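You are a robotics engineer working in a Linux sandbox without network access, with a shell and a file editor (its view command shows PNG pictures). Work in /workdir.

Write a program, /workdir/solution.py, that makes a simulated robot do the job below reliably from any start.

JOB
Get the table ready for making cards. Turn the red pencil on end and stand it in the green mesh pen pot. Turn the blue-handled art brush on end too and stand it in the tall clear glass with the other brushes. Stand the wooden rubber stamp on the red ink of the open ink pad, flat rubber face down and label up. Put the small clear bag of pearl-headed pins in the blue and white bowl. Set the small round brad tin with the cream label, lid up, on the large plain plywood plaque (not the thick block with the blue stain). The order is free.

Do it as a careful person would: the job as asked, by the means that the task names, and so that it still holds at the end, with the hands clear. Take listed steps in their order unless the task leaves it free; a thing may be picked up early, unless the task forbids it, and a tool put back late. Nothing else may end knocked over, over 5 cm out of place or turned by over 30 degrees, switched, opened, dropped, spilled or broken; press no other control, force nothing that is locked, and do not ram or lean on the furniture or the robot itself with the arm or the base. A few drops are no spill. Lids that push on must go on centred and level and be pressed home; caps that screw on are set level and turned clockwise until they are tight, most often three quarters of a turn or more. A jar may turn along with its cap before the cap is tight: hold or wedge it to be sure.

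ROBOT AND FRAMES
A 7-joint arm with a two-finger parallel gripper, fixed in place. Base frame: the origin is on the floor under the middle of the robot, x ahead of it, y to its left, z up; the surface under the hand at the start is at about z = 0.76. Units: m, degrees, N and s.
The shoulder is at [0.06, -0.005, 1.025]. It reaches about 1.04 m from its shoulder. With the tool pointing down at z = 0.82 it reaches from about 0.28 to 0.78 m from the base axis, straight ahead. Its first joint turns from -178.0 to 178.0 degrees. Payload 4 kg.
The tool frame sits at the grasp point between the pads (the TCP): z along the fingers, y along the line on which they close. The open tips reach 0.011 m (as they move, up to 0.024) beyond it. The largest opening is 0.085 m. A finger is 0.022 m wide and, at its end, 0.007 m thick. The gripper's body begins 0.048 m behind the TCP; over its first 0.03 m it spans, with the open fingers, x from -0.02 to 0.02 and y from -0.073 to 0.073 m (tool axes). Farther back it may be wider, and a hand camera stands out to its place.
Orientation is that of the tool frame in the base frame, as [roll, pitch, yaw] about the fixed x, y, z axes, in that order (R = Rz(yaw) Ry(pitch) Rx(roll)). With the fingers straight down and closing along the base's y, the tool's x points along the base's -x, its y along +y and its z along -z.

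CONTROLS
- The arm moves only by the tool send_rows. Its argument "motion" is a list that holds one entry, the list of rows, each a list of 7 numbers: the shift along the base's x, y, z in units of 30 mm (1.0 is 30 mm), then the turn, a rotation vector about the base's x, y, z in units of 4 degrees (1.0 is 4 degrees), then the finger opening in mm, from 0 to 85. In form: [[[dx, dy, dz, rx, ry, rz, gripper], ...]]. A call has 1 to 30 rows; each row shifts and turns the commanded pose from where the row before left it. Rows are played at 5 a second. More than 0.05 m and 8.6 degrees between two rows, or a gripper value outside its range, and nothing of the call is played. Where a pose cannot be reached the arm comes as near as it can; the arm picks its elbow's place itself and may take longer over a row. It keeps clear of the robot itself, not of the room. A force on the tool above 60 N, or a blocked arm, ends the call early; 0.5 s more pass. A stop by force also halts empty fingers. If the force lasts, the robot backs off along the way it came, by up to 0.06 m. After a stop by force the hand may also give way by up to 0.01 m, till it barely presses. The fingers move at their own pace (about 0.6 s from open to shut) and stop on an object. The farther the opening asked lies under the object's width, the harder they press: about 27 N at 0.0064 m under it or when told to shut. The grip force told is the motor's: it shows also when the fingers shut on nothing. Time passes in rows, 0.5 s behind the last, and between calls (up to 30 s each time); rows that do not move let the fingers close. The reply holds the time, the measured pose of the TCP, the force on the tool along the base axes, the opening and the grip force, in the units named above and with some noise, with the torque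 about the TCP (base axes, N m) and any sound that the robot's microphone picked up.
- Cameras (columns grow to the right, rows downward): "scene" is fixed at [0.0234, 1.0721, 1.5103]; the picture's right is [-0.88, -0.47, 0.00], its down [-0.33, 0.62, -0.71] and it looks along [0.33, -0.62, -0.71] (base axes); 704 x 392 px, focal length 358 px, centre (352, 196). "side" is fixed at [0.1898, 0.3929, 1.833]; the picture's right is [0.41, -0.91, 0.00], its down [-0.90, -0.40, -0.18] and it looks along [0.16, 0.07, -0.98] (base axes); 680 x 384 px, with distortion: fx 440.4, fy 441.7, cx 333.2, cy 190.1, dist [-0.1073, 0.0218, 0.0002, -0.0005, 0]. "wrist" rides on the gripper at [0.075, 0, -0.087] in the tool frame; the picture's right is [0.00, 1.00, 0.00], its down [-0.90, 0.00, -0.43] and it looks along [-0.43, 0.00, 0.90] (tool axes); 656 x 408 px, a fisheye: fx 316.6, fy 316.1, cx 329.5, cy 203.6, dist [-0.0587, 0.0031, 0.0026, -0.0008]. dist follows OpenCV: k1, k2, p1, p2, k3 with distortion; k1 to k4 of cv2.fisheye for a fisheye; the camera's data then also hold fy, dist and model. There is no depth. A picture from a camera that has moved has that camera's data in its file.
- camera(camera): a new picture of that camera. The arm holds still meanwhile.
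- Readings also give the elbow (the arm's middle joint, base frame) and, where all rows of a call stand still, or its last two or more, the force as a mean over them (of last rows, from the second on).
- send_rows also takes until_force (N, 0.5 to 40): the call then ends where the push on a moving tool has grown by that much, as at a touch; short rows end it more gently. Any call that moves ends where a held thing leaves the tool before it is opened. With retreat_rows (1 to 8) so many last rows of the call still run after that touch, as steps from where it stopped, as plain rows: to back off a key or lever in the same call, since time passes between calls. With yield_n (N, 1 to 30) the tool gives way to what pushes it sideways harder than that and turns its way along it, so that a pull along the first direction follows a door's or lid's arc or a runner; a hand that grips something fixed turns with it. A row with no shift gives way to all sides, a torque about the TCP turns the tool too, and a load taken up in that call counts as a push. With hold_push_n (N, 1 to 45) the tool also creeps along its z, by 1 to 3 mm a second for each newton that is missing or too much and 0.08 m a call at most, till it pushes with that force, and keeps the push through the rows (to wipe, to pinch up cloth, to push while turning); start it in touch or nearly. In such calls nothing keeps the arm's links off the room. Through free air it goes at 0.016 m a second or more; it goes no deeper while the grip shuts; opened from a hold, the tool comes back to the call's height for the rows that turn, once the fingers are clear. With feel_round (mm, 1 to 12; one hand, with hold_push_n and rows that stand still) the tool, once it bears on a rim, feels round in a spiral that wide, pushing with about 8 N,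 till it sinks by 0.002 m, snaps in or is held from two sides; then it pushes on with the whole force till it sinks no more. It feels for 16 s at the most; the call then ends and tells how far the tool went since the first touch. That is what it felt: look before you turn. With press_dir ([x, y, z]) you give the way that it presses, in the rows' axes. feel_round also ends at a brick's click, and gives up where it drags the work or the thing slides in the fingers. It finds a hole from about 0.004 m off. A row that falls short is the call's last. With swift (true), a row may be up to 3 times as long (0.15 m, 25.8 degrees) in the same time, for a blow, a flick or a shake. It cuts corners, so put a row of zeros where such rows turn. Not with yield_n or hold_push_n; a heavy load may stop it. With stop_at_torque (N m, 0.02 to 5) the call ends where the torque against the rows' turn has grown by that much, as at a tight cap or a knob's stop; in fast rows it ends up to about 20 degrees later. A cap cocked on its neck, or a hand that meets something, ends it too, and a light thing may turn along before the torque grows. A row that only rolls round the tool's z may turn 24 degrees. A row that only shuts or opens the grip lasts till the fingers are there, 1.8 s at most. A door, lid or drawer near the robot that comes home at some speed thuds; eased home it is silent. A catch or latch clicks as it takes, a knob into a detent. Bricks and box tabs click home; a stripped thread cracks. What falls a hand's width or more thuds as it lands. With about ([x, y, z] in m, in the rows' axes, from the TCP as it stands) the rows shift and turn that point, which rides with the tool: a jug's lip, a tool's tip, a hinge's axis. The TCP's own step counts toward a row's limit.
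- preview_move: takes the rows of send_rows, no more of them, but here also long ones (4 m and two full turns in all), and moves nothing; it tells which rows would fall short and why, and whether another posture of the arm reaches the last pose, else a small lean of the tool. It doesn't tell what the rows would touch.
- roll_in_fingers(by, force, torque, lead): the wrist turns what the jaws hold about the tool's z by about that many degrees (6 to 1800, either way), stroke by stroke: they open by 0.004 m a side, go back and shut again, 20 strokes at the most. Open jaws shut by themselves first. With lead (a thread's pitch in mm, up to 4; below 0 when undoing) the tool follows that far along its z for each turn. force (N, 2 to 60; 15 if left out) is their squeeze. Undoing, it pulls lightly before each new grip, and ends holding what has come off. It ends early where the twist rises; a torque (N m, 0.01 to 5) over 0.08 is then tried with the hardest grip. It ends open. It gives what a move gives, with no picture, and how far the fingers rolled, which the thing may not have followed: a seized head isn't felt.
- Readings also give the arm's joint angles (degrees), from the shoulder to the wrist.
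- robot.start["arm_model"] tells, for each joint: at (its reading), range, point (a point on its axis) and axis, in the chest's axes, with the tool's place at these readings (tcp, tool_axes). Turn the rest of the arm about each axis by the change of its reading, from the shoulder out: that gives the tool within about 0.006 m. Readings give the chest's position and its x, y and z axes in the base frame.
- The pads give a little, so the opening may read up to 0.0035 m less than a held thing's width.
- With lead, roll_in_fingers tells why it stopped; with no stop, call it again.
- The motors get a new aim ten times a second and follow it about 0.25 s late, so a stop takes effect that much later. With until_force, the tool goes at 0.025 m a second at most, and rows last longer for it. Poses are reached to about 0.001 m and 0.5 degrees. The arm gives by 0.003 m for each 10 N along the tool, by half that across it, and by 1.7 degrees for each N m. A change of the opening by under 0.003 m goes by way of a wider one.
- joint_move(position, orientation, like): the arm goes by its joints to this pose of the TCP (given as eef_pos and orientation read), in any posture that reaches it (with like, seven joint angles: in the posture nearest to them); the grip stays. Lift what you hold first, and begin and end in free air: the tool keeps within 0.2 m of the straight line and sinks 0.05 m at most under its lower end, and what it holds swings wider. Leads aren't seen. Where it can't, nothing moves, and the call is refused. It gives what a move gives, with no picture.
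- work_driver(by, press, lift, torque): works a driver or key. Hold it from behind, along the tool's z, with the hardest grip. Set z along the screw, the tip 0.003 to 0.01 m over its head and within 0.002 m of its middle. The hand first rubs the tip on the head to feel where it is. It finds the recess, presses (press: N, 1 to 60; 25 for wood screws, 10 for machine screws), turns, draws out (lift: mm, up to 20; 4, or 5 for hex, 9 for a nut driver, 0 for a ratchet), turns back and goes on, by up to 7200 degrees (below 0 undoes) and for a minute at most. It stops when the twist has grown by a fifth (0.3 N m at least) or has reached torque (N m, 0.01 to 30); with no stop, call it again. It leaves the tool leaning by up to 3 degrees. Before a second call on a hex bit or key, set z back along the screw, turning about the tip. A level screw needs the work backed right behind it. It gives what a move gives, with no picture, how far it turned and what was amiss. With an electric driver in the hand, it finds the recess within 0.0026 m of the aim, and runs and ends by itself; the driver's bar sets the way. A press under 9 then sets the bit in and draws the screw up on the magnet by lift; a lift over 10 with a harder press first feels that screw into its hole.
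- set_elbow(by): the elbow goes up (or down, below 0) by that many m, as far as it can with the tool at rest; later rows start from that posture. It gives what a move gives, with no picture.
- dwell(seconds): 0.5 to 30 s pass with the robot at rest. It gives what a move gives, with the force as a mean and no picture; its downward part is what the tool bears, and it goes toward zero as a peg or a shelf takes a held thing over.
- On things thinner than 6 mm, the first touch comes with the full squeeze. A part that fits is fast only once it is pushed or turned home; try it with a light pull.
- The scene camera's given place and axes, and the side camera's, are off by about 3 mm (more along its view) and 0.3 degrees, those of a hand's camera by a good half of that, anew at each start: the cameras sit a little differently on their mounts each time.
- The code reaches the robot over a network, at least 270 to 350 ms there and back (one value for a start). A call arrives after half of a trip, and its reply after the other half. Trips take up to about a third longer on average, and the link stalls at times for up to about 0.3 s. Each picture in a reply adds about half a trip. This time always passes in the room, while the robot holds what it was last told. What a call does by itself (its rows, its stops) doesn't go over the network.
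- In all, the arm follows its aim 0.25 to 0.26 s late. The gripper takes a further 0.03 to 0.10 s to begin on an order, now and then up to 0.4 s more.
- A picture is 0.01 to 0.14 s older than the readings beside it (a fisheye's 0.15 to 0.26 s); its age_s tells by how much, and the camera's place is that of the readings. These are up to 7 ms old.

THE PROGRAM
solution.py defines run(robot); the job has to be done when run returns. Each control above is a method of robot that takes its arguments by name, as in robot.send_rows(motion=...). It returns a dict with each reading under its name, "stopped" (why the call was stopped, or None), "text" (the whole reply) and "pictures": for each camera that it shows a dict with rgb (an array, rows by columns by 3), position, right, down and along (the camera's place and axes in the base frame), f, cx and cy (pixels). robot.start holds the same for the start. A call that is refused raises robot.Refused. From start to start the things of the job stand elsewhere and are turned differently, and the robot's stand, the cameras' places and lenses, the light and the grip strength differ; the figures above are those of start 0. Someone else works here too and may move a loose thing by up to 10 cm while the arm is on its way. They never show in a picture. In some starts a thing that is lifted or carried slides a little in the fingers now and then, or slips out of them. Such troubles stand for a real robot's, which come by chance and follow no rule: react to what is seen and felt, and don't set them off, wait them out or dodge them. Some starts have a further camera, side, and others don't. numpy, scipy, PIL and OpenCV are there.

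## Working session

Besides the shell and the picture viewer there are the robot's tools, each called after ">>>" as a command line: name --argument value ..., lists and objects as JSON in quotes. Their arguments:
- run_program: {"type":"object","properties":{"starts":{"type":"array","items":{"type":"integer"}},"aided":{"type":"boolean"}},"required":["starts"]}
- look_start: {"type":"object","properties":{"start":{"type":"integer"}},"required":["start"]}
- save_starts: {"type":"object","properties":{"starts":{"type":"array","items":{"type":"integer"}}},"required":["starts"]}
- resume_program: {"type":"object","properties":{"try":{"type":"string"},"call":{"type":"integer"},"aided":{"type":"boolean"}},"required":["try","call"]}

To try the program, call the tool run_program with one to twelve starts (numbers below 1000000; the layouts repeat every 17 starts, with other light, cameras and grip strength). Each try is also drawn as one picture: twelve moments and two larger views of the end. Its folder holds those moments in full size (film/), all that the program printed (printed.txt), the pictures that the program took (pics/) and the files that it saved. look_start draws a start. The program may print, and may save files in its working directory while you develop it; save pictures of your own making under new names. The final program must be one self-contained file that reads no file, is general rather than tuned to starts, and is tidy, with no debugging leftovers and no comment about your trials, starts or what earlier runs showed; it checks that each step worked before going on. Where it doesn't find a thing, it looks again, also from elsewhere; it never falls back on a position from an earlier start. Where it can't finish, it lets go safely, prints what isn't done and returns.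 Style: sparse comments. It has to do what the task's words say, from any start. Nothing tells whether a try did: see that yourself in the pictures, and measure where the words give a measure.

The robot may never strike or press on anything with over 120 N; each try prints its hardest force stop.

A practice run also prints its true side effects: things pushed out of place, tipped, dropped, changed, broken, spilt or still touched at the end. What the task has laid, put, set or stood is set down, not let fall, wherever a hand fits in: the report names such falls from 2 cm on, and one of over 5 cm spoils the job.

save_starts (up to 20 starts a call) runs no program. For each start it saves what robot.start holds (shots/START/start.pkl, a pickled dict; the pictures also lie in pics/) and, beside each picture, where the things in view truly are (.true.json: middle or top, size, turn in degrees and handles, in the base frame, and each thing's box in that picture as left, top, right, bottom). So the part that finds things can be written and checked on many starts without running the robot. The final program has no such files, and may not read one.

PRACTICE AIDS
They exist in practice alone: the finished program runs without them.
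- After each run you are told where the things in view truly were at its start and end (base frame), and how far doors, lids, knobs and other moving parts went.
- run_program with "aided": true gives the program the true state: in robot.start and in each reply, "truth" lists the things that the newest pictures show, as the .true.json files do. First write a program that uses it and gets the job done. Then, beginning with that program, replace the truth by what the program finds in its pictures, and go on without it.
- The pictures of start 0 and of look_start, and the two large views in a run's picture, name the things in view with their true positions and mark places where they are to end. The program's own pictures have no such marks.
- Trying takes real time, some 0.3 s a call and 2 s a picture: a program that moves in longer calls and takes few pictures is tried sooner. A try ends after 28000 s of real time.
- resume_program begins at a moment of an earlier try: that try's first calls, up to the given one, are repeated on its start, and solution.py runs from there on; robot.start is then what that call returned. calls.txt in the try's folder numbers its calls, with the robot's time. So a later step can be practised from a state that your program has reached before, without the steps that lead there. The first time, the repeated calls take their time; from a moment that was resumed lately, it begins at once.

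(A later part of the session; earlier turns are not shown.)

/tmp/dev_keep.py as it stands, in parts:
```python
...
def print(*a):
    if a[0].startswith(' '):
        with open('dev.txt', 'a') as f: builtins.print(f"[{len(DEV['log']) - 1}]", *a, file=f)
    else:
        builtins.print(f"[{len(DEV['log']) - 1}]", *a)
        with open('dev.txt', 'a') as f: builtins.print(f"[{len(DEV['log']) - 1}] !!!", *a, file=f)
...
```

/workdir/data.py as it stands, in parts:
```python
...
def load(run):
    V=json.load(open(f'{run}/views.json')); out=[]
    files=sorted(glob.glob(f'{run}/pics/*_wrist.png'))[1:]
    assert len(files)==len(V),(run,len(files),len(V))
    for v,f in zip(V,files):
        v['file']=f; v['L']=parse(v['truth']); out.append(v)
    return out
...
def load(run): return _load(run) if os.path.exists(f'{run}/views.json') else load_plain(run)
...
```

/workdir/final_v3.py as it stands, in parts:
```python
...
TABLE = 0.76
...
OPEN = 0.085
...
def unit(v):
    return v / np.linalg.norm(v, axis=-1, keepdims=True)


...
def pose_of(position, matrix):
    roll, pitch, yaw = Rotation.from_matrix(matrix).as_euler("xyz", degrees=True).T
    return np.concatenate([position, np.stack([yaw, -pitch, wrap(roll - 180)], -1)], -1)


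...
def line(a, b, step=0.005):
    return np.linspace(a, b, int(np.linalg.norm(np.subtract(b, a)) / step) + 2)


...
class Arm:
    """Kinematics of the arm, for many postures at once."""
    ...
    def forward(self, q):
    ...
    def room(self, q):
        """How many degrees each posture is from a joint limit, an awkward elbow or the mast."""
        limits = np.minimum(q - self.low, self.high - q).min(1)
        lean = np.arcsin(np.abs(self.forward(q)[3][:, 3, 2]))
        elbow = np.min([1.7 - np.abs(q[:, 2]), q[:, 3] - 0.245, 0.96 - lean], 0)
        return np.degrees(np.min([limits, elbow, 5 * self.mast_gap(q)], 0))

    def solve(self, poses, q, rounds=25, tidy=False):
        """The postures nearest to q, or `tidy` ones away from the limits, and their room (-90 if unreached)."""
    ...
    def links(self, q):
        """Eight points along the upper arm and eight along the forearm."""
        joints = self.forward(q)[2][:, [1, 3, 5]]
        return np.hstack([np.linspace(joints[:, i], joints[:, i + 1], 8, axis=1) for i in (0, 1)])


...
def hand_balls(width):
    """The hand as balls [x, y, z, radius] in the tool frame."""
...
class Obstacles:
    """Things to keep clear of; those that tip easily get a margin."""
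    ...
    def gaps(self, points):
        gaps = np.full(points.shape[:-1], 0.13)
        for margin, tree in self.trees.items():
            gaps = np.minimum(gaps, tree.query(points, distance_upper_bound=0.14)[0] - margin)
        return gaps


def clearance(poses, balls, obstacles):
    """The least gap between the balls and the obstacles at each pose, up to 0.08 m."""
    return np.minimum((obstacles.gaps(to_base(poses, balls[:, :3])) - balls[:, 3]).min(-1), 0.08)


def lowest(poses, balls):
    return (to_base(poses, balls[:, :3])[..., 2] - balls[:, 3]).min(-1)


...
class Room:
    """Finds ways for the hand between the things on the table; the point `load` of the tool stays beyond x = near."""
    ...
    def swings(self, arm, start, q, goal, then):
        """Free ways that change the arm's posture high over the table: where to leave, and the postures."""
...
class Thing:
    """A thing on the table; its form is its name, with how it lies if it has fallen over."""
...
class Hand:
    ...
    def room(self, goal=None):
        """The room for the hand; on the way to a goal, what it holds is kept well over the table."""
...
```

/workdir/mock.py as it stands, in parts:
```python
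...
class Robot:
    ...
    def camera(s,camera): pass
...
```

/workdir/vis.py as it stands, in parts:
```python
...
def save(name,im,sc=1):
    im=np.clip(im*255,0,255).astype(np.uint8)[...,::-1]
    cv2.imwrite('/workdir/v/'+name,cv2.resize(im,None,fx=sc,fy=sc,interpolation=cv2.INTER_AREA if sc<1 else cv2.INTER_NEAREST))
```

View /workdir/v/m446.png

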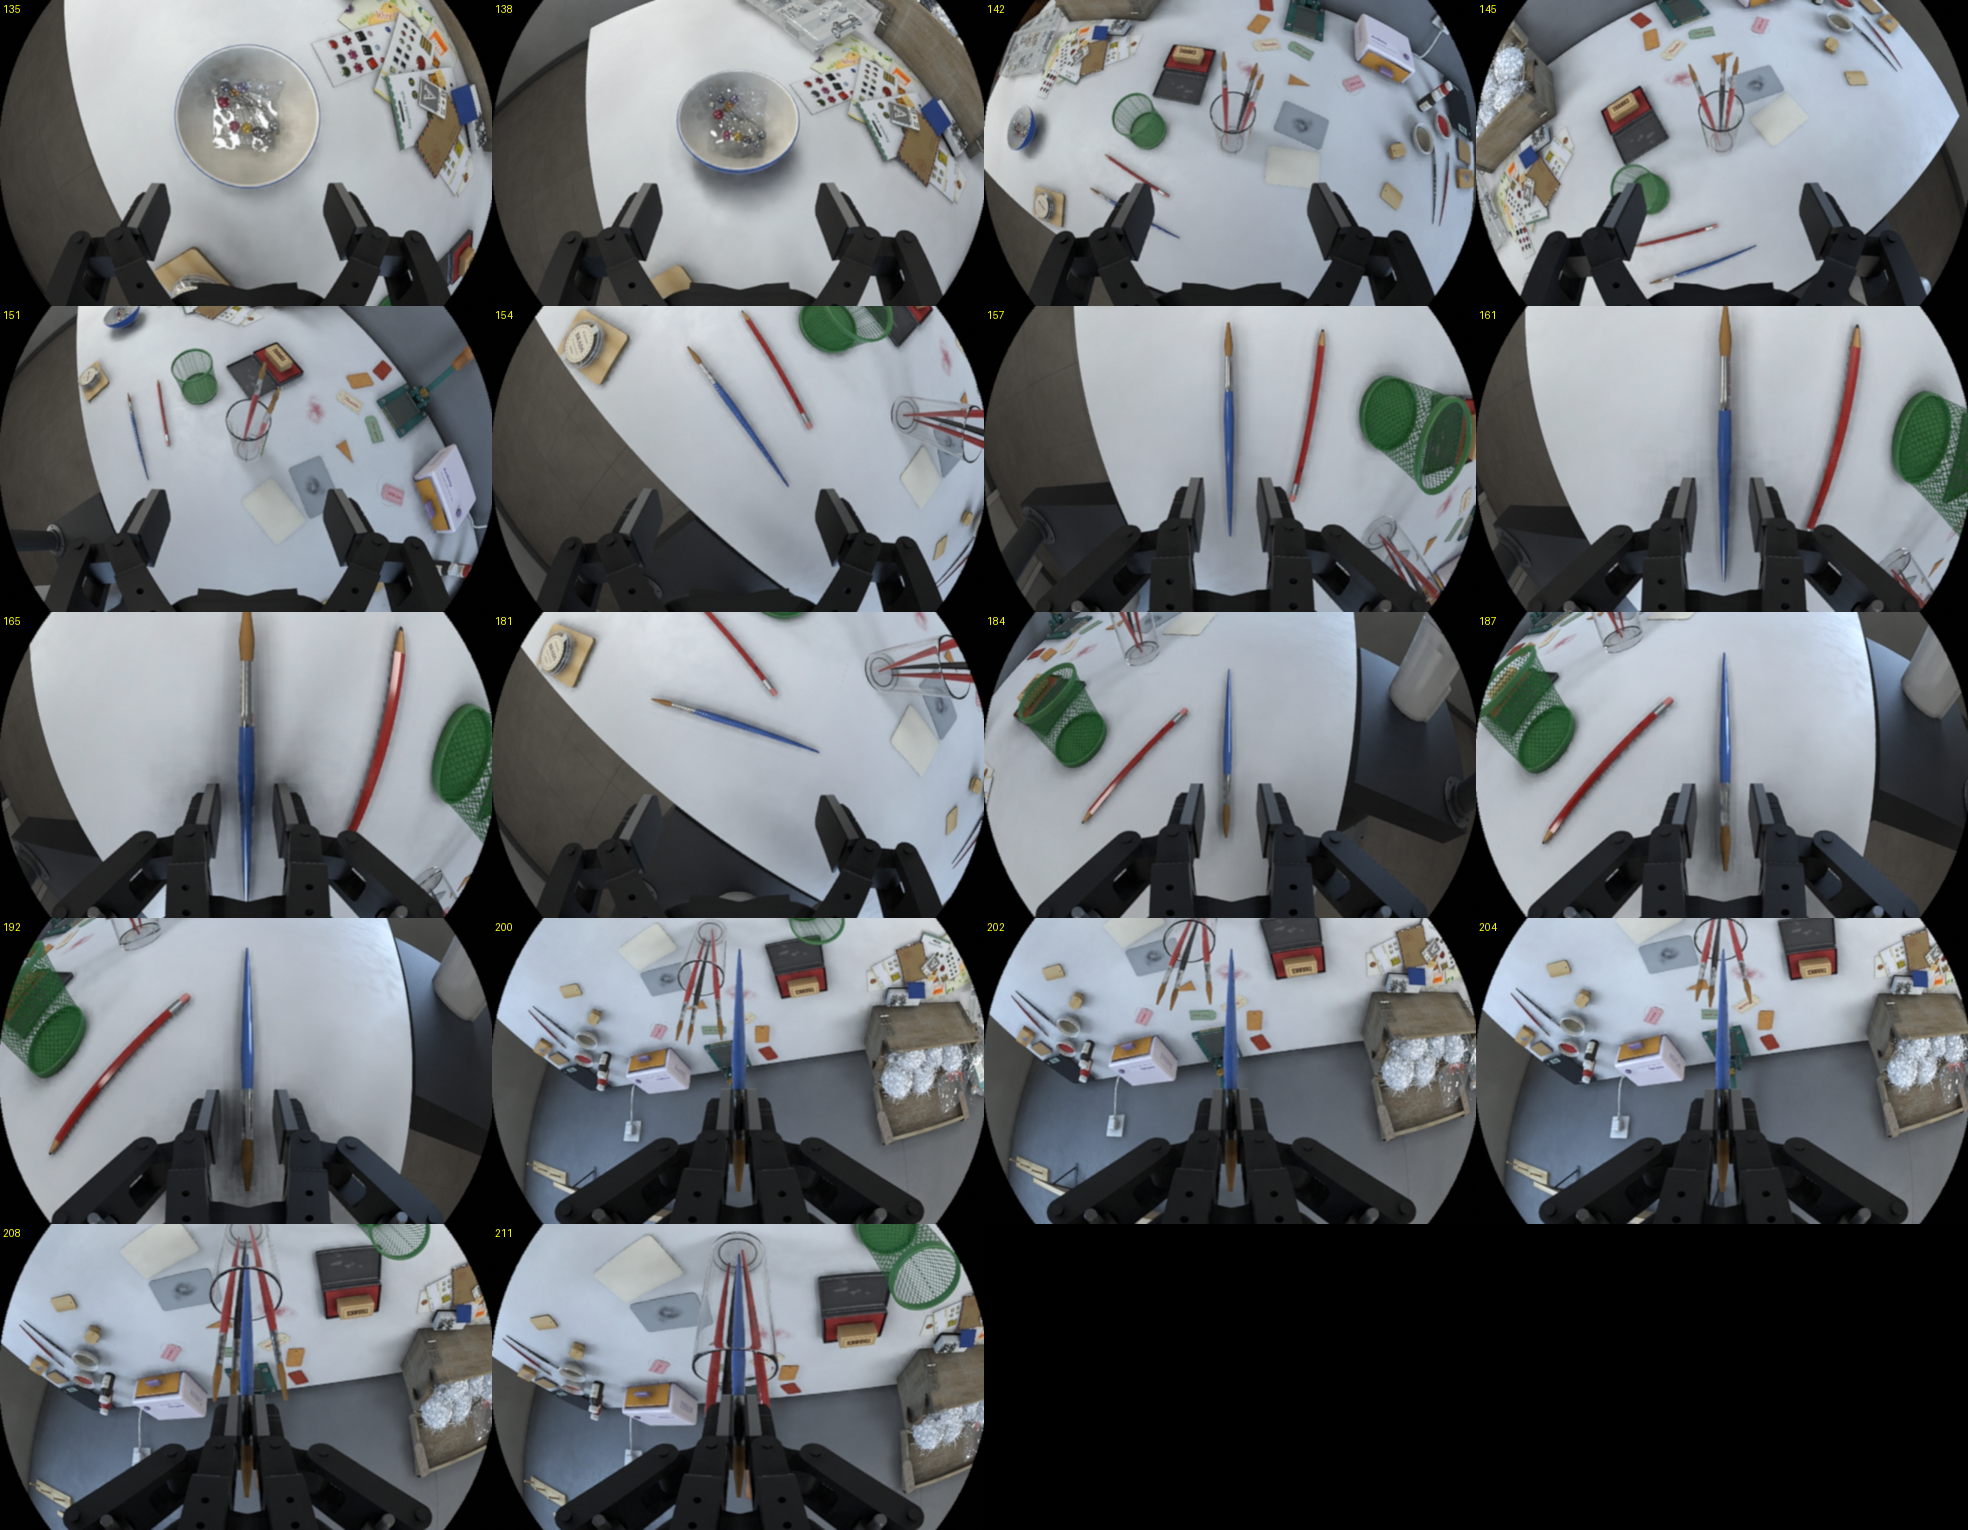

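```bash
cd /workdir && python3 - <<'E'
from PIL import Image, ImageDraw
import glob, json
fs=[f for f in sorted(glob.glob('runs/037_start446/pics/*_wrist.png')) if 211<=int(f.split('/')[-1][:3])<=230]
W=Image.new('RGB',(3*656,((len(fs)+2)//3)*408))
for i,f in enumerate(fs):
    c=Image.open(f).convert('RGB'); ImageDraw.Draw(c).text((3,3),f.split('/')[-1][:3],fill='yellow'); W.paste(c,((i%3)*656,(i//3)*408))
    j=json.load(open(f[:-3]+'json')); print(f[-13:], {k:j[k] for k in j if k in('position','along','right')})
W.save('v/m446.png')
E
sed -n 1,200p mock.py | head -60
```

```text
211_wrist.png {'position': [0.3659, 0.1771, 0.9845], 'right': [0.2678, 0.9634, -0.0117], 'along': [0.8743, -0.2481, -0.4173]}
218_wrist.png {'position': [0.3923, 0.0967, 1.2104], 'right': [0.2796, -0.9602, -0.0022], 'along': [0.231, 0.0696, -0.9705]}
221_wrist.png {'position': [0.3995, 0.1952, 1.2092], 'right': [-0.4854, -0.8743, 0.0003], 'along': [0.2037, -0.1134, -0.9724]}
224_wrist.png {'position': [0.3935, 0.0963, 1.211], 'right': [0.2802, -0.9599, -0.0024], 'along': [0.2316, 0.07, -0.9703]}
227_wrist.png {'position': [0.4011, 0.1983, 1.2092], 'right': [-0.4783, -0.8782, 0.003], 'along': [0.2145, -0.1201, -0.9693]}
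230_wrist.png {'position': [0.4542, 0.0207, 1.2115], 'right': [0.8771, -0.4803, -0.0021], 'along': [0.1118, 0.2085, -0.9716]}
import os,sys,time,pickle,traceback,io,contextlib
import numpy as np
from layouts import layout
src=''.join(open(os.environ.get('SRC','src')+'/'+f).read() for f in ['a_geometry.py','b_view.py','c_things.py','c_eyes.py','d_pilot.py','e_plan.py','f_job.py'])+'\nimport sys\ndef dev_start(job): job.pilot.robot.job=job\n'
open('/tmp/mocksol.py','w').write(src); sys.path.insert(0,'/tmp'); import mocksol as S
from mocksol import *
np.set_printoptions(suppress=True,precision=3,linewidth=200)
def world(s):
    rng=np.random.default_rng(s); L=layout(s)
    W={n:Thing(n,np.array([v[0],v[1],TABLE]),v[2]) for n,v in L.items()}
    edge=W['tin'].at[0]-.415
    if s>=17:
        for n in W:
            if n=='tin': continue
            for k in range(200):
                t=replace(W[n],at=W[n].at+np.r_[rng.uniform(-.06,.06,2),0],yaw=rng.uniform(-180,180))
                o=cKDTree(np.vstack([W[m].points() for m in W if m!=n])[:,:2])
                if o.query(t.points()[:,:2])[0].min()>.02 and t.at[0]>edge+.02 and np.linalg.norm(t.at[:2]-SHOULDER[:2])<(.91 if n=='bowl' else .86): W[n]=t;break
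    W['glass'].contents=np.vstack([line(a,b) for a,b in (([.009,.002,.014],[.031,.01,.238]),([.006,.008,.014],[.021,.025,.238]),([-.012,-.007,.014],[-.015,.037,.234]))])@spin(W['glass'].yaw).T
    return W,edge
class MView:
    def __init__(s,pose): s.pose=pose; s.position=to_base(pose,CAMERA[None])[0]
    def behind(s,p): return s
class MEyes(S.Eyes):
    def look(s): s.robot.pics+=1; return MView(s.pilot.pose)
    def get(s,n):
        r=s.robot
        if n not in r.W or r.rng.random()<r.blind: return None
        return replace(r.W[n],at=r.W[n].at+np.r_[r.rng.normal(0,.001,2),0],contents=np.zeros((0,3)))
    def find(s,n,v,far):
        t=s.get(n)
        if t: s.keep(t)
        return t is not None
    def locate(s,n,v,anew=False):
        t=s.get(n); return t if t and np.abs(t.at-s.things[n].at).max()<.13 else None
    def calibrate(s,v): pass
    def chart(s,v): s.unfit=1; s.edge=s.robot.edge
    def bare(s,t):
        p=t.points(); return p[:,0].min()>s.robot.edge+.02 and p[:,0].max()<s.robot.edge+.4 and p[:,1].min()>-.2 and p[:,1].max()<.8
    def hidden(s,n,v): return False
    def rests_on(s,n): return n in s.robot.placed
    def shows_inside(s,n,v):
        ok=n in s.robot.placed
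        if ok and n in LENGTH: s.things.pop(n,None)
        return ok
S.Eyes=MEyes
S.regripped=lambda view,hold: hold
S.brushes_in=lambda views,glass: CUR[0].W['glass'].contents
CUR=[None]
TROUBLE=float(os.environ.get('TROUBLE',0)); GW=[0]; FALL=int(os.environ.get('FALL',0))
def simik(arm,p,R,q):
    for i in range(14):
        pos,M,pts,d=arm.forward(q[None]); e=np.r_[p-pos[0],.3*Rotation.from_matrix(R@M[0].T).as_rotvec()]
        if np.linalg.norm(e)<.0005: return q
        J=np.concatenate([np.cross(d,pos[:,None]-pts),.3*d],2)[0].T; free=np.ones(7)
        for k in range(3):
            Jf=J*free; st=Jf.T@np.linalg.solve(Jf@Jf.T+1e-4*np.eye(6),e)
            bad=((q>=arm.high-1e-6)&(st>0))|((q<=arm.low+1e-6)&(st<0))
            if not bad.any(): break
            free[bad]=0
```

View /workdir/v/m446.png

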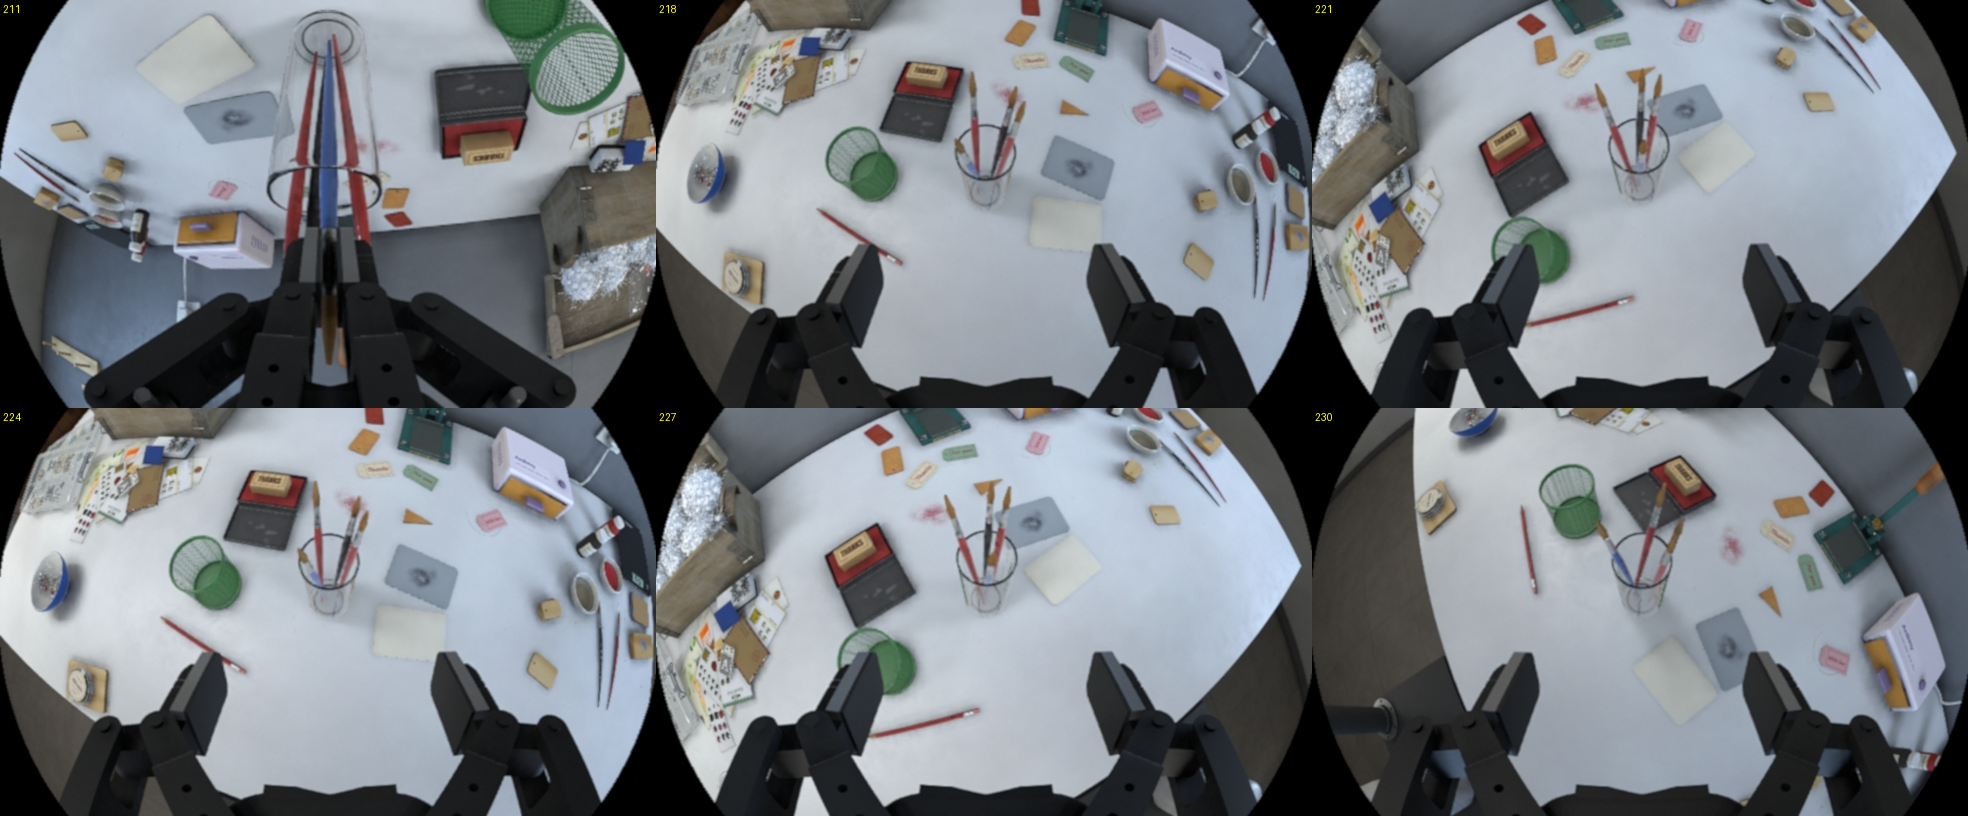

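```bash
cd /workdir && sed -n 202,290p runs/037_start446/calls.txt | awk '{printf "%s:%s:%s  ", $1,$2,$4}'; echo; python3 - <<'E'
from PIL import Image, ImageDraw
import glob, json
fs=[f for f in sorted(glob.glob('runs/037_start446/pics/*_wrist.png')) if 231<=int(f.split('/')[-1][:3])]
W=Image.new('RGB',(4*492,((len(fs)+3)//4)*306))
for i,f in enumerate(fs):
    c=Image.open(f).convert('RGB').resize((492,306)); ImageDraw.Draw(c).text((3,3),f.split('/')[-1][:3],fill='yellow'); W.paste(c,((i%4)*492,(i//4)*306))
    j=json.load(open(f[:-3]+'json')); print(f[-13:-10], j['position'], j['along'])
W.save('v/m446.png')
E
```

```text
202:433.5:preview_move  203:438.1:send_rows  204:438.5:camera  205:440.7:preview_move  206:443.7:send_rows  207:444.1:camera  208:445.6:preview_move  209:448.7:send_rows  210:449.2:camera  211:450.7:preview_move  212:453.7:send_rows  213:454.1:camera  214:455.8:preview_move  215:461.2:send_rows  216:461.6:camera  217:463.5:preview_move  218:465.3:send_rows  219:472.0:joint_move  220:474.6:send_rows  221:475.1:camera  222:476.9:send_rows  223:480.0:send_rows  224:480.4:camera  225:483.4:send_rows  226:486.0:send_rows  227:487.1:send_rows  228:487.4:camera  229:490.6:send_rows  230:492.2:send_rows  231:493.9:send_rows  232:496.3:preview_move  233:498.7:send_rows  234:502.6:joint_move  235:506.2:joint_move  236:507.8:send_rows  237:508.2:camera  238:510.6:send_rows  239:510.9:camera  240:512.7:send_rows  241:513.1:camera  242:515.0:send_rows  243:519.8:send_rows  244:520.1:camera  245:524.7:send_rows  246:527.6:send_rows  247:527.9:camera  248:530.5:send_rows  249:532.8:send_rows  250:533.6:preview_move  251:540.4:send_rows  252:540.9:preview_move  253:543.0:send_rows  254:555.0:joint_move  255:556.0:send_rows  256:557.5:send_rows  257:557.8:camera  258:559.2:preview_move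  259:562.4:send_rows  260:562.8:camera  261:564.6:preview_move  262:567.8:send_rows  263:568.2:camera  264:569.6:preview_move  265:572.6:send_rows  266:573.1:camera  267:575.0:preview_move  268:577.1:send_rows  269:577.5:camera  270:578.4:preview_move  271:582.4:send_rows  272:582.8:camera  273:583.8:preview_move  274:587.8:send_rows  275:588.3:camera  276:589.4:preview_move  277:592.4:send_rows  278:592.9:camera  279:594.0:preview_move  280:596.0:send_rows  281:596.5:camera  282:597.8:preview_move  283:602.1:send_rows  284:602.6:camera  285:604.4:send_rows  
234 [0.4718, 0.2981, 1.1008] [-0.0644, -0.0562, -0.9963]
237 [0.3497, 0.3309, 1.0975] [0.3441, -0.0518, -0.9375]
240 [0.4758, 0.2972, 1.1022] [-0.0586, -0.0474, -0.9971]
243 [0.3497, 0.3295, 1.0994] [0.3423, -0.0512, -0.9383]
246 [0.377, 0.2309, 1.1708] [0.2055, 0.1438, -0.968]
250 [0.3732, 0.2886, 1.047] [-0.0696, -0.0608, -0.9957]
255 [0.3713, 0.1962, 0.976] [0.078, 0.3721, -0.9249]
259 [0.3746, 0.2169, 0.9198] [0.0759, 0.3725, -0.9249]
263 [0.3773, 0.2266, 0.8979] [0.0761, 0.3765, -0.9233]
274 [0.3703, 0.1925, 1.0623] [0.6652, 0.6375, -0.3888]
276 [0.3966, 0.2168, 1.0634] [0.6697, 0.6362, -0.383]
278 [0.3967, 0.2157, 1.0506] [0.6682, 0.639, -0.3809]
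281 [0.3952, 0.2174, 0.9771] [0.6678, 0.6394, -0.381]
284 [0.4211, 0.2391, 0.9396] [0.6358, 0.6098, -0.4731]
295 [0.4754, 0.2958, 1.0996] [-0.0682, -0.0455, -0.9966]
299 [0.3518, 0.3312, 1.1007] [0.3399, -0.0609, -0.9384]
302 [0.4726, 0.2964, 1.1015] [-0.0656, -0.0448, -0.9968]
305 [0.3528, 0.3314, 1.0991] [0.3462, -0.0512, -0.9367]
308 [0.3953, 0.096, 1.2062] [0.2294, 0.0625, -0.9713]
311 [0.3927, 0.1988, 1.2114] [0.213, -0.1177, -0.9699]
314 [0.3786, 0.6812, 1.0239] [-0.0269, -0.0622, -0.9977]
318 [0.3264, 0.5712, 1.0183] [0.1791, 0.3915, -0.9026]
321 [0.2289, 0.5068, 1.019] [-0.0278, -0.0792, -0.9965]
324 [0.6586, 0.2681, 1.021] [-0.0797, -0.0309, -0.9964]
```

View /workdir/v/m446.png

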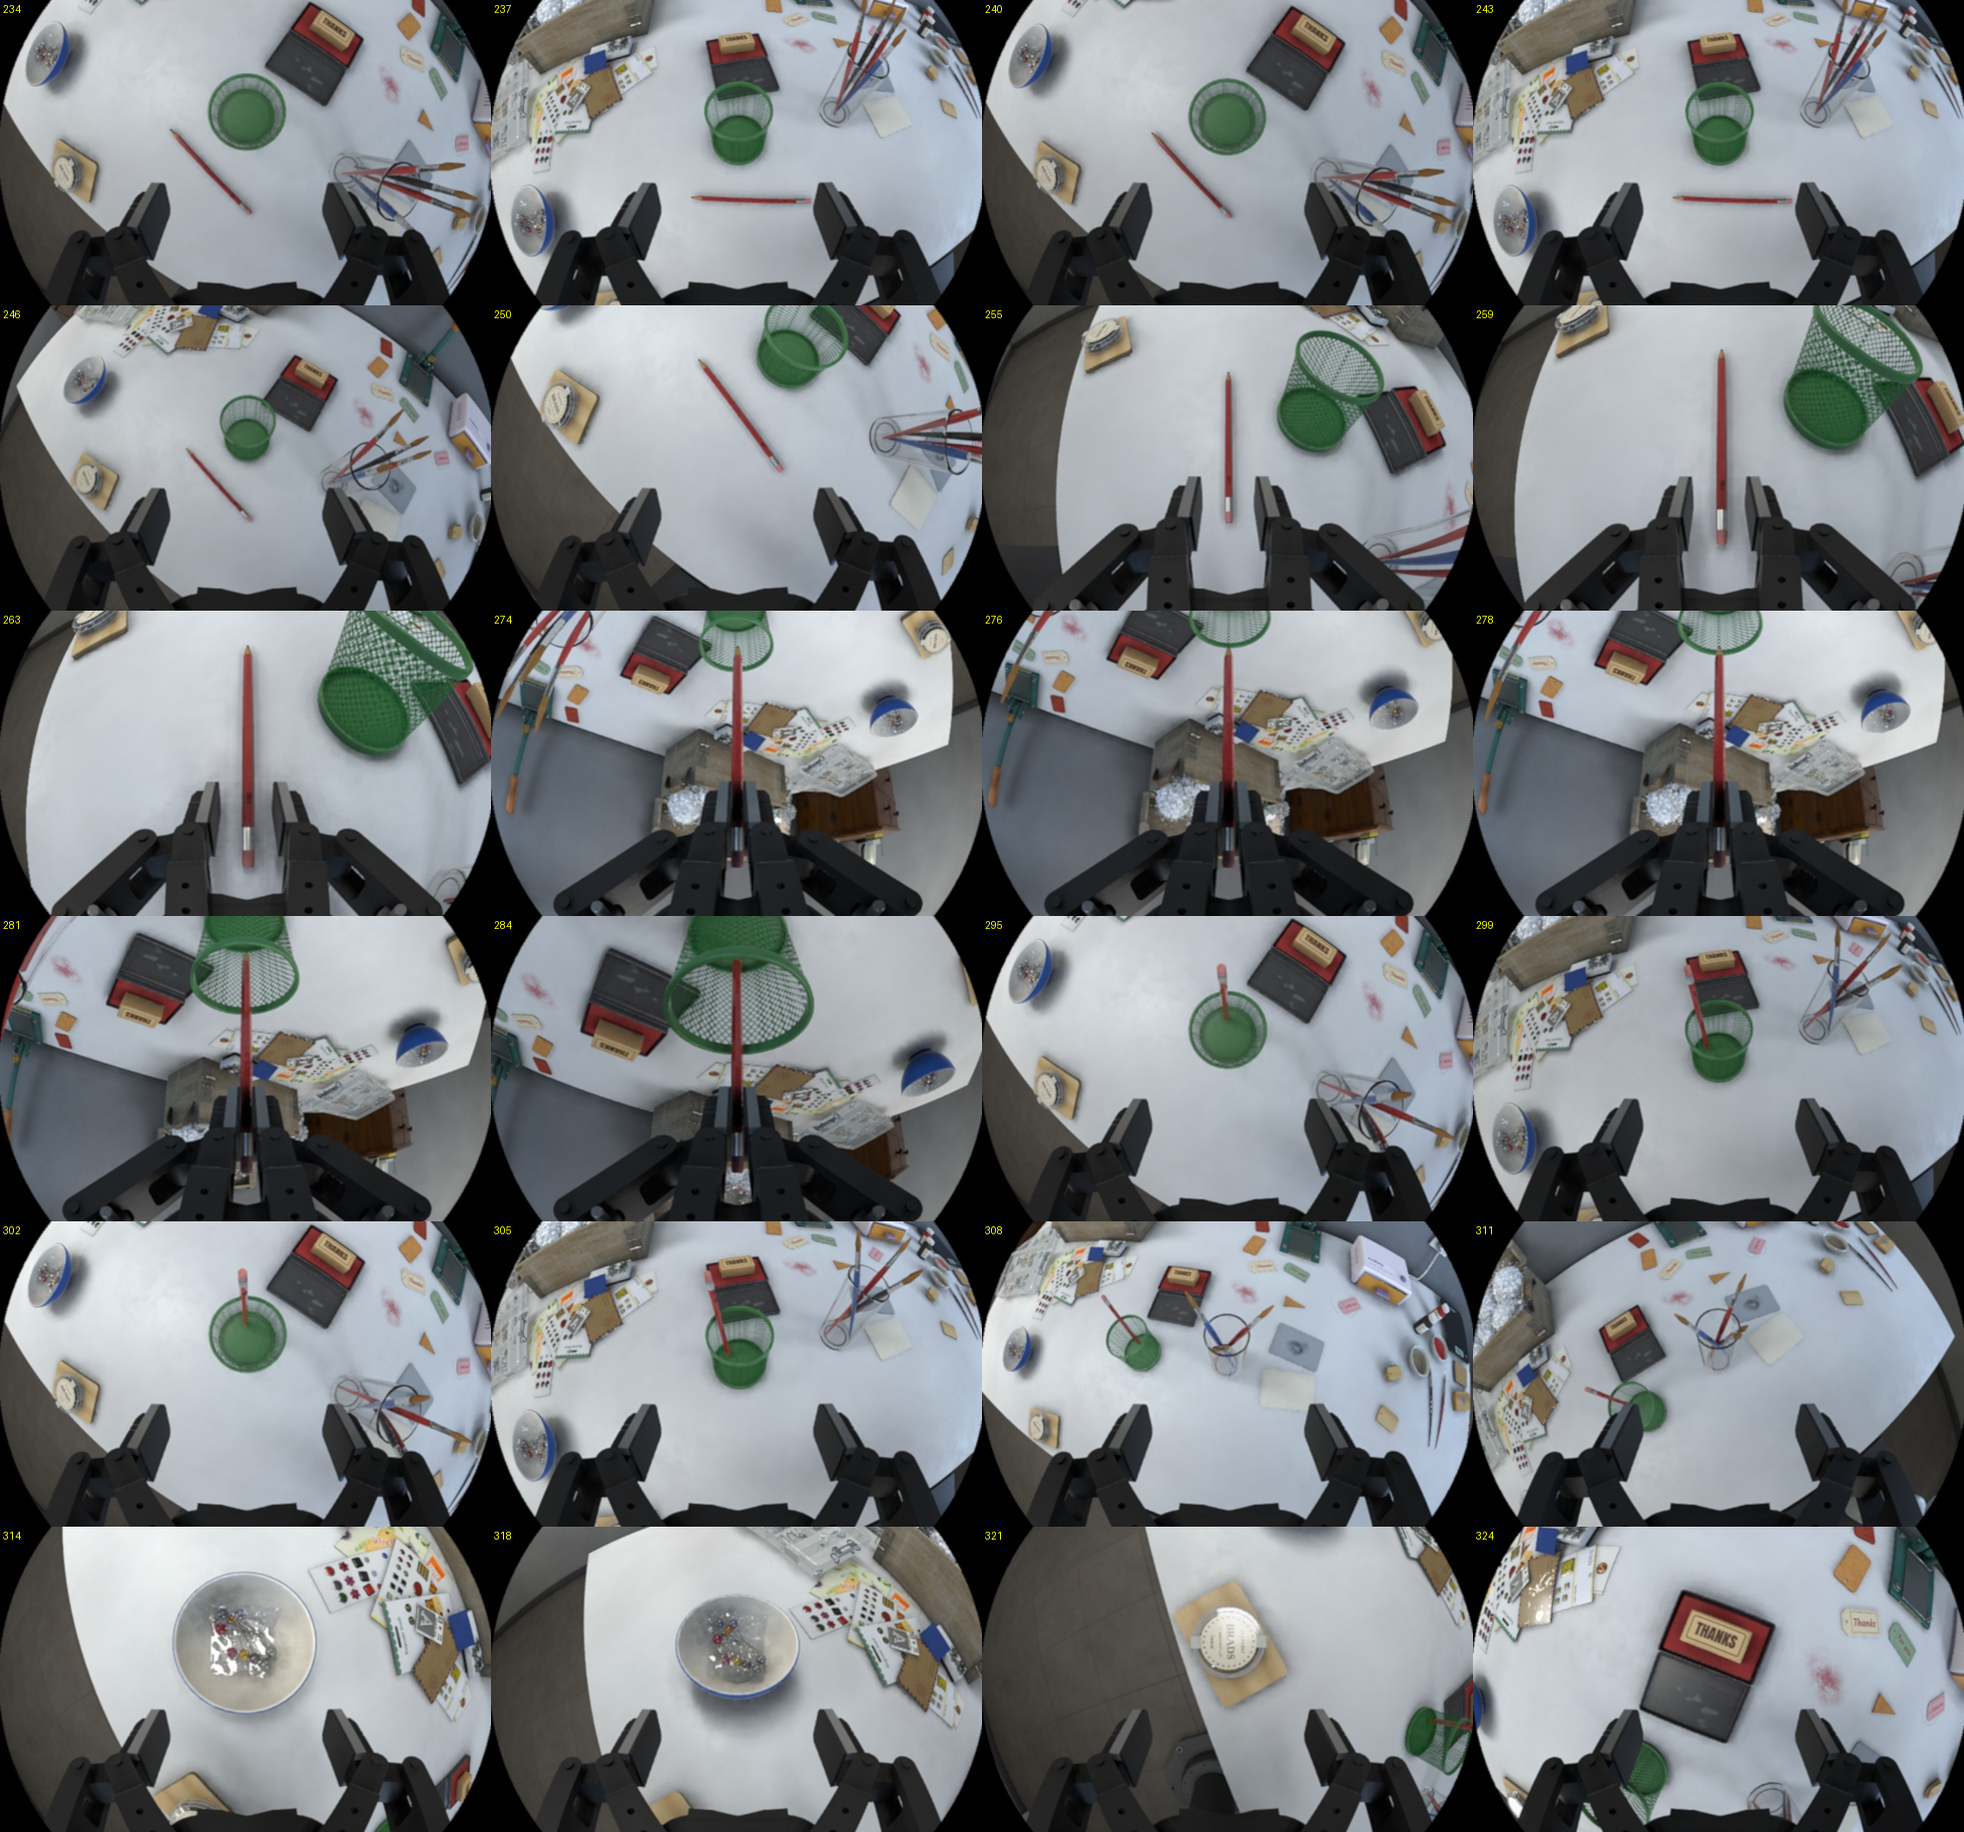

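```bash
cd /workdir && cat > solution.py <<'E'
def run(robot):
    s = robot.start
    print({k: s.get(k) for k in ("time_s", "eef_pos", "orientation", "joint angles", "elbow")})
    print(s["text"][:600])
    robot.camera(camera="side")
    robot.camera(camera="scene")
E
```

```text
(no output)
```

>>> resume_program --try "037_start446" --call 251

```text
start 446: the program ran to its end; ended at 541 s after 2 calls; force stops 0; side effects: none; picture: runs/038_start446/film.png
truly, at the start (base frame, m): pencil middle [0.394, 0.301, 0.764], turned 78.0 degrees; pen pot middle [0.49, 0.306, 0.809], turned -93.0 degrees; art brush middle [0.318, 0.285, 0.765], turned 84.0 degrees; tall glass middle [0.516, 0.131, 0.835], turned -82.0 degrees; rubber stamp middle [0.47, 0.22, 0.774], turned -90.0 degrees; ink pad top [0.676, 0.279, 0.774], turned 93.0 degrees; bag of pearl pins middle [0.485, 0.437, 0.783], turned 115.0 degrees; cereal bowl middle [0.386, 0.697, 0.79], turned 166.0 degrees; round brad tin middle [0.606, 0.472, 0.769], turned -138.0 degrees; plywood plaque middle [0.236, 0.52, 0.764], turned -79.0 degrees; art brush middle [0.525, 0.112, 0.886], turned -64.0 degrees; art brush middle [0.534, 0.12, 0.886], turned -33.0 degrees; art brush middle [0.528, 0.147, 0.884], turned 13.0 degrees; cream mount board middle [0.5, 0.0, 0.761], turned -81.0 degrees
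truly, at the end (base frame, m): pencil middle [0.513, 0.327, 0.85], turned -136.0 degrees; pen pot middle [0.49, 0.306, 0.809], turned -93.0 degrees; art brush middle [0.497, 0.139, 0.885], turned 157.0 degrees; tall glass middle [0.516, 0.131, 0.835], turned -82.0 degrees; rubber stamp middle [0.675, 0.279, 0.788], turned -87.0 degrees; ink pad top [0.677, 0.279, 0.774], turned 93.0 degrees; bag of pearl pins middle [0.385, 0.696, 0.804], turned -30.0 degrees; cereal bowl middle [0.385, 0.697, 0.79], turned 167.0 degrees; round brad tin middle [0.234, 0.52, 0.778], turned -107.0 degrees; plywood plaque middle [0.236, 0.52, 0.764], turned -79.0 degrees; art brush middle [0.529, 0.146, 0.884], turned 13.0 degrees; art brush middle [0.534, 0.12, 0.886], turned -33.0 degrees; art brush middle [0.525, 0.112, 0.886], turned -64.0 degrees; ink pad middle [0.641, 0.277, 0.768], turned 93.0 degrees; cream mount board middle [0.5, 0.0, 0.761], turned -81.0 degrees; brad tin lid middle [0.234, 0.52, 0.786], turned -107.0 degrees
truly, parts that move: charm organiser right clip turns from 0 (shut) to 100 (open) degrees: -0 at the start, -0 to -0 on the way, -0 at the end
{'time_s': 539.8, 'eef_pos': [0.4449, 0.2724, 0.991], 'orientation': [-179.9, -20.7, 35.2], 'joint angles': [93.1, 44.1, 100.0, 109.0, 119.1, -71.0, -123.6], 'elbow': [0.0555, 0.2982, 1.3212]}
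time_s: 539.8
eef_pos: [0.4449, 0.2724, 0.991]
orientation: [-179.9, -20.7, 35.2]
ft_force: [0.2, -0.7, -0.6]
moment: [0.04, -0.01, 0.04]
grip_width: 0.0242
grasp_force: 0.2
joint angles: [93.1, 44.1, 100.0, 109.0, 119.1, -71.0, -123.6]
elbow: [0.0555, 0.2982, 1.3212]
joints allow a turn about the tool's z of: [60.0, -350.0]
chest position: [-0.0, -0.0002, 1.0248]
chest axes: [[1.0, 0.0, 0.0], [0.0, 1.0, 0.0001], [0.0, -0.0001, 1.0]]
```

```bash
cd /workdir && cp solution.py probe_resume.py && cp final_v3.py solution.py && ls runs | tail -3; sed -n 60,140p mock.py
```

```text
037_start77777
037_start987654
038_start446
            free[bad]=0
        q=np.clip(q+np.clip(st,-.2,.2),arm.low,arm.high)
    return q if np.linalg.norm(e)<.003 else None
HEAD=line([-.056,.08,1.52],[-.056,.26,1.52],.02)
def body(arm,q):
    _,_,pts,d=arm.forward(q[None]); x=pts[0]; L=np.vstack([line(x[1],x[3],.03),line(x[3],x[5],.03)])
    return np.linalg.norm(L[:,:2]-[-.056,.17],axis=1).min()-.07, np.linalg.norm(L[:,None]-HEAD,axis=2).min()-.11, np.degrees(np.arcsin(abs(d[0,3,2]))), x[3,2]
class Robot:
    class Refused(Exception): pass
    def __init__(s,k):
        s.start=pickle.load(open(f'shots/{k%17}/start.pkl','rb')); s.W,s.edge=world(k); s.arm=Arm(s.start); s.q=np.radians(s.start['joint angles']); s.w=OPEN
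        s.rng=np.random.default_rng(k); s.blind=TROUBLE*.08; s.placed=set(); s.held=None; s.events=[]; s.least=1; CUR[0]=s
        s.carry=[];s.mast=1;s.sw=0;s.low=9;s.pics=0;s.t=0;s.calls=0;s.jumps=0;s.prev=0
        p,R,_,_=s.arm.forward(s.q[None]); s.p,s.R=p[0],R[0]
    def reply(s,stopped=None,ok=True):
        s.calls+=1;s.t+=.8
        return dict(text='' if ok else 'out of reach',eef_pos=s.p.copy(),orientation=Rotation.from_matrix(s.R).as_euler('xyz',degrees=True),grip_width=s.w,ft_force=[0,0,0],stopped=stopped,**{'joint angles':np.degrees(s.q)})
    def track(s,rows,real=False):
        p,R,q=s.p,s.R,s.q
        for r in rows:
            r=np.array(r); n=int(max(1,np.linalg.norm(r[:3])/1.7,np.linalg.norm(r[3:6])/2.2)+.99)
            for i in range(n):
                p2=p+r[:3]*.03/n; R2=Rotation.from_rotvec(r[3:6]*4/n,degrees=True).as_matrix()@R
                q2=simik(s.arm,p2,R2,q)
                if q2 is None: return p,R,q,False
                m,h,sw,low=body(s.arm,q2)
                if h<0 and h<body(s.arm,q)[1]:
                    if real: s.events.append('HEAD')
                    return p,R,q,False
                if real and os.environ.get("V"): print("   q",np.degrees(q2).round(),round(m,3),pose_of(p2,R2))
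                if real and s.held: s.carry.append(s.held.frame(pose_of(p2,R2))[0])
                if real: s.mast=min(s.mast,m); s.sw=max(s.sw,sw); s.low=min(s.low,low)
                p,R,q=p2,R2,q2
        return p,R,q,True
    def preview_move(s,motion):
        assert len(motion[0])<=30; s.t+=.3; s.prev+=1
        return dict(text='ok' if s.track(motion[0])[3] else 'would fall short')
    def send_rows(s,motion,until_force=None):
        rows=motion[0]; stopped=None; assert len(rows)<=30
        assert all(np.linalg.norm(r[:3])<1.67 and np.linalg.norm(r[3:6])<2.15 for r in rows),rows
        if until_force and np.linalg.norm(rows[0][:3])*.03<.00125 and len(rows)>4: rows=rows[:len(rows)//3]; stopped='the force on the tool changed'
        s.p,s.R,s.q,ok=s.track(rows,True); s.t+=.2*len(rows)
        w=rows[-1][6]/1000; pose=pose_of(s.p,s.R)
        if w==0 and s.w>0 and not s.held:
            s.w=0
            for n in PLACE:
                if n in s.W and np.linalg.norm(s.W[n].points()-s.p,axis=1).min()<.03:
                    s.w=GW[0]; s.held=Hold.taking(s.W.pop(n),pose,s.w); s.placed.discard(n); break
        elif w>0 or not s.held: s.w=w
        moving=np.abs(np.array(rows)[:,:3]).sum()>1
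        slip=s.held and moving and (s.rng.random()<TROUBLE*.06 or FALL and s.held.name=='stamp' and not s.events)
        if s.held and (w>0 or slip):
            h=s.held
            if h.form in ROLLED and h.frame(pose)[1][2,2]<.6: h=h.rolled(); s.events.append('rolled')
            p,M=h.frame(pose); n=h.name; form=h.form; s.held=None; T=s.W[PLACE[n]]
            if not slip and n in('stamp','tin') and (M[2,2]<.98 or p[2]>TABLE+.03): s.events.append(f'BAD RELEASE {p} {M[2]}')
            if slip and n=='bag': form=s.rng.choice(list(BAG_LIES)); s.events.append(str(form))
            if slip and n=='stamp': form=s.rng.choice(['stamp',*ROLLED]); M=spin(s.rng.uniform(0,360)); s.events.append(str(form))
            if slip: s.w=0; stopped='the held thing left'; s.events.append('slip '+n)
            inside=np.linalg.norm((p-T.at)[:2])<.04
            if inside and form not in ROLLED: s.placed.add(n)
            if not (inside and n in LENGTH): s.W[n]=Thing(str(form),np.r_[p[:2],TABLE+inside*FLOOR[T.name]],bearing(M[:,0]))
        if moving and s.rng.random()<TROUBLE*.03:
            n=min(s.W,key=lambda n:np.linalg.norm(s.W[n].at-s.p))
            if n not in s.placed and not any(PLACE[m]==n for m in s.placed):
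                t=replace(s.W[n],at=s.W[n].at+.07*level(s.rng.uniform(0,360)))
                o=cKDTree(np.vstack([s.W[m].points() for m in s.W if m!=n])[:,:2])
                if o.query(t.points()[:,:2])[0].min()>.02 and t.at[0]>s.edge+.02: s.W[n]=t; s.events.append('move '+n)
        return s.reply(stopped,ok)
    def joint_move(s,position,orientation,like):
        R=Rotation.from_euler('xyz',orientation,degrees=True).as_matrix(); q,room=s.arm.solve(pose_of(position,R)[None],np.radians(like)[None],12)
        if room[0]==-90: raise s.Refused('no')
        P=s.arm.forward(np.linspace(s.q,q[0],21))[0]
        if cKDTree(line(P[0],P[-1])).query(P)[0].max()>.2 or P[:,2].min()<min(P[0,2],P[-1,2])-.05: raise s.Refused('no')
        if s.held: s.carry+=[s.held.frame(p)[0] for p in pose_of(*s.arm.forward(np.linspace(s.q,q[0],15))[:2])]
        s.p,s.R,s.q=np.array(position),R,q[0]; s.t+=4; s.jumps+=1; return s.reply()
    def camera(s,camera): pass
take=S.Job.take
def tk(self,name,grip): GW[0]=grip.width; take(self,name,grip)
S.Job.take=tk
def one(k,verbose=False):
```

```bash
cd /workdir && export OMP_NUM_THREADS=1 OPENBLAS_NUM_THREADS=1 && cat > t90.py <<'E'
import pickle,sys,numpy as np
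from final_v3 import *
np.set_printoptions(suppress=True,precision=3,linewidth=200)
arm=Arm(pickle.load(open('shots/4/start.pkl','rb')))
q=np.radians([93.1,44.1,100.0,109.0,119.1,-71.0,-123.6])
p,R,_,_=arm.forward(q[None]); pose=pose_of(p[0],R[0]); print(pose, arm.room(q[None]))
T=lambda n,x,y,a,z=TABLE:Thing(n,np.array([x,y,z]),a)
th={'pot':T('pot',.49,.306,0),'glass':T('glass',.516,.131,0),'pad':T('pad',.677,.279,93),'bowl':T('bowl',.385,.697,0),'plaque':T('plaque',.236,.52,-79)}
def rodpts(mid,h,foot):
    mid=np.array(mid); d=mid[:2]-h.at[:2]; u=unit(np.r_[d/np.linalg.norm(d)*.11,1]); return line(mid-.112*u,mid+.112*u)-h.at
g=th['glass']; g.contents=np.vstack([rodpts(m,g,0) for m in ([.529,.146,.884],[.534,.12,.886],[.525,.112,.886],[.497,.139,.885])])
t=th['pot']; t.contents=line([.505,.32,.764],[.522,.335,.935])-t.at
ob=Obstacles(th.values()); room=Room(hand_balls(OPEN),ob,.68); gl=Obstacles([g],0)
for n,(leave,ps) in enumerate(islice(room.swings(arm,pose,q,pose,[]),6)):
    first=arm.solve(leave[None],q[None])[0][0]
    print('leave',leave,np.degrees(first).round(),[np.degrees(x).round() for x in ps])
    for a,b in zip([first]+ps,ps):
        Q=np.linspace(a,b,121); P=pose_of(*arm.forward(Q)[:2]); L=arm.links(Q)
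        c=clearance(P,room.balls,gl); f=gl.gaps(L).min(1)
        print('   hand',c.min().round(3),c.argmin(),'links',f.min().round(3),f.argmin(),'low link',L[...,2].min().round(3),'low hand',lowest(P,room.balls).min().round(3))
        if n==0: print(np.c_[P,c,f][::8])
E
time python3 t90.py; cat runs/037_start446/pics/295_wrist.json; grep -n "253\|254\|255" runs/037_start446/calls.txt
```

```text
[ 0.445  0.273  0.991 35.27  20.699  0.01 ] [-2.597]
leave [ 0.445  0.273  1.    35.27  20.699  0.01 ] [  93.   44.  101.  108.  120.  -72. -124.] [array([35.,  8.,  0., 96., -0., 56.,  0.])]
   hand 0.067 0 links 0.13 0 low link 1.025 low hand 0.987
[[  0.445   0.273   1.     35.27   20.699   0.01    0.067   0.13 ]
 [  0.494   0.301   1.008  40.881  29.55   -1.504   0.08    0.13 ]
 [  0.54    0.322   1.024  45.445  38.002  -4.787   0.08    0.13 ]
 [  0.582   0.334   1.045  49.203  45.52   -9.638   0.08    0.13 ]
 [  0.62    0.335   1.069  52.149  51.687 -15.582   0.08    0.13 ]
 [  0.651   0.327   1.091  53.89   56.242 -21.72    0.08    0.13 ]
 [  0.674   0.31    1.109  53.702  59.087 -26.773   0.08    0.13 ]
 [  0.69    0.287   1.12   50.974  60.217 -29.523   0.08    0.13 ]
 [  0.695   0.263   1.124  45.846  59.6   -29.485   0.08    0.13 ]
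 [  0.69    0.241   1.121  39.447  57.178 -27.175   0.08    0.13 ]
 [  0.674   0.225   1.111  33.371  52.999 -23.624   0.08    0.13 ]
 [  0.648   0.218   1.099  28.9    47.33  -19.62    0.08    0.13 ]
 [  0.611   0.22    1.086  26.712  40.642 -15.411   0.08    0.13 ]
 [  0.564   0.232   1.077  27.043  33.532 -10.879   0.08    0.13 ]
 [  0.509   0.25    1.075  29.92   26.661  -5.793   0.08    0.13 ]
 [  0.445   0.273   1.08   35.27   20.699   0.01    0.08    0.13 ]]
leave [ 0.445  0.273  1.    35.27  20.699  0.01 ] [  93.   44.  101.  108.  120.  -72. -124.] [array([ 35.,  -6.,  -0., 109.,  -0.,  56.,   0.])]
   hand 0.067 0 links 0.13 0 low link 1.025 low hand 0.987
leave [ 0.445  0.273  1.08  35.27  20.699  0.01 ] [  96.   39.  106.   97.  128.  -80. -132.] [array([35.,  8.,  0., 96., -0., 56.,  0.])]
   hand 0.08 0 links 0.13 0 low link 1.025 low hand 1.065
leave [ 0.445  0.273  1.    35.27  20.699  0.01 ] [  93.   44.  101.  108.  120.  -72. -124.] [array([ 34., -21.,  -0., 120.,  -0.,  60.,   1.])]
   hand 0.067 0 links 0.13 0 low link 1.025 low hand 0.987
leave [ 0.445  0.273  1.    35.27  20.699  0.01 ] [  93.   44.  101.  108.  120.  -72. -124.] [array([35.,  7.,  0., 82., -0., 71.,  0.])]
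   hand 0.067 0 links 0.13 0 low link 1.025 low hand 0.987
leave [ 0.445  0.273  1.08  35.27  20.699  0.01 ] [  96.   39.  106.   97.  128.  -80. -132.] [array([ 35.,  -6.,  -0., 109.,  -0.,  56.,   0.])]
   hand 0.08 0 links 0.13 0 low link 1.025 low hand 1.067
{"position": [0.4754, 0.2958, 1.0996], "right": [0.5795, -0.815, -0.0024], "down": [-0.8122, -0.5777, 0.0819], "along": [-0.0682, -0.0455, -0.9966], "f": 316.6, "cx": 329.5, "cy": 203.6, "fy": 316.1, "dist": [-0.0587, 0.0031, 0.0026, -0.0008], "model": "fisheye", "age_s": 0.174}111:111 253.4 s send_rows
112:112 253.8 s camera
113:113 255.0 s preview_move
253:253 543.0 s send_rows
254:254 555.0 s joint_move
255:255 556.0 s send_rows
real	0m1.430s
user	0m0.668s
sys	0m0.157s
```

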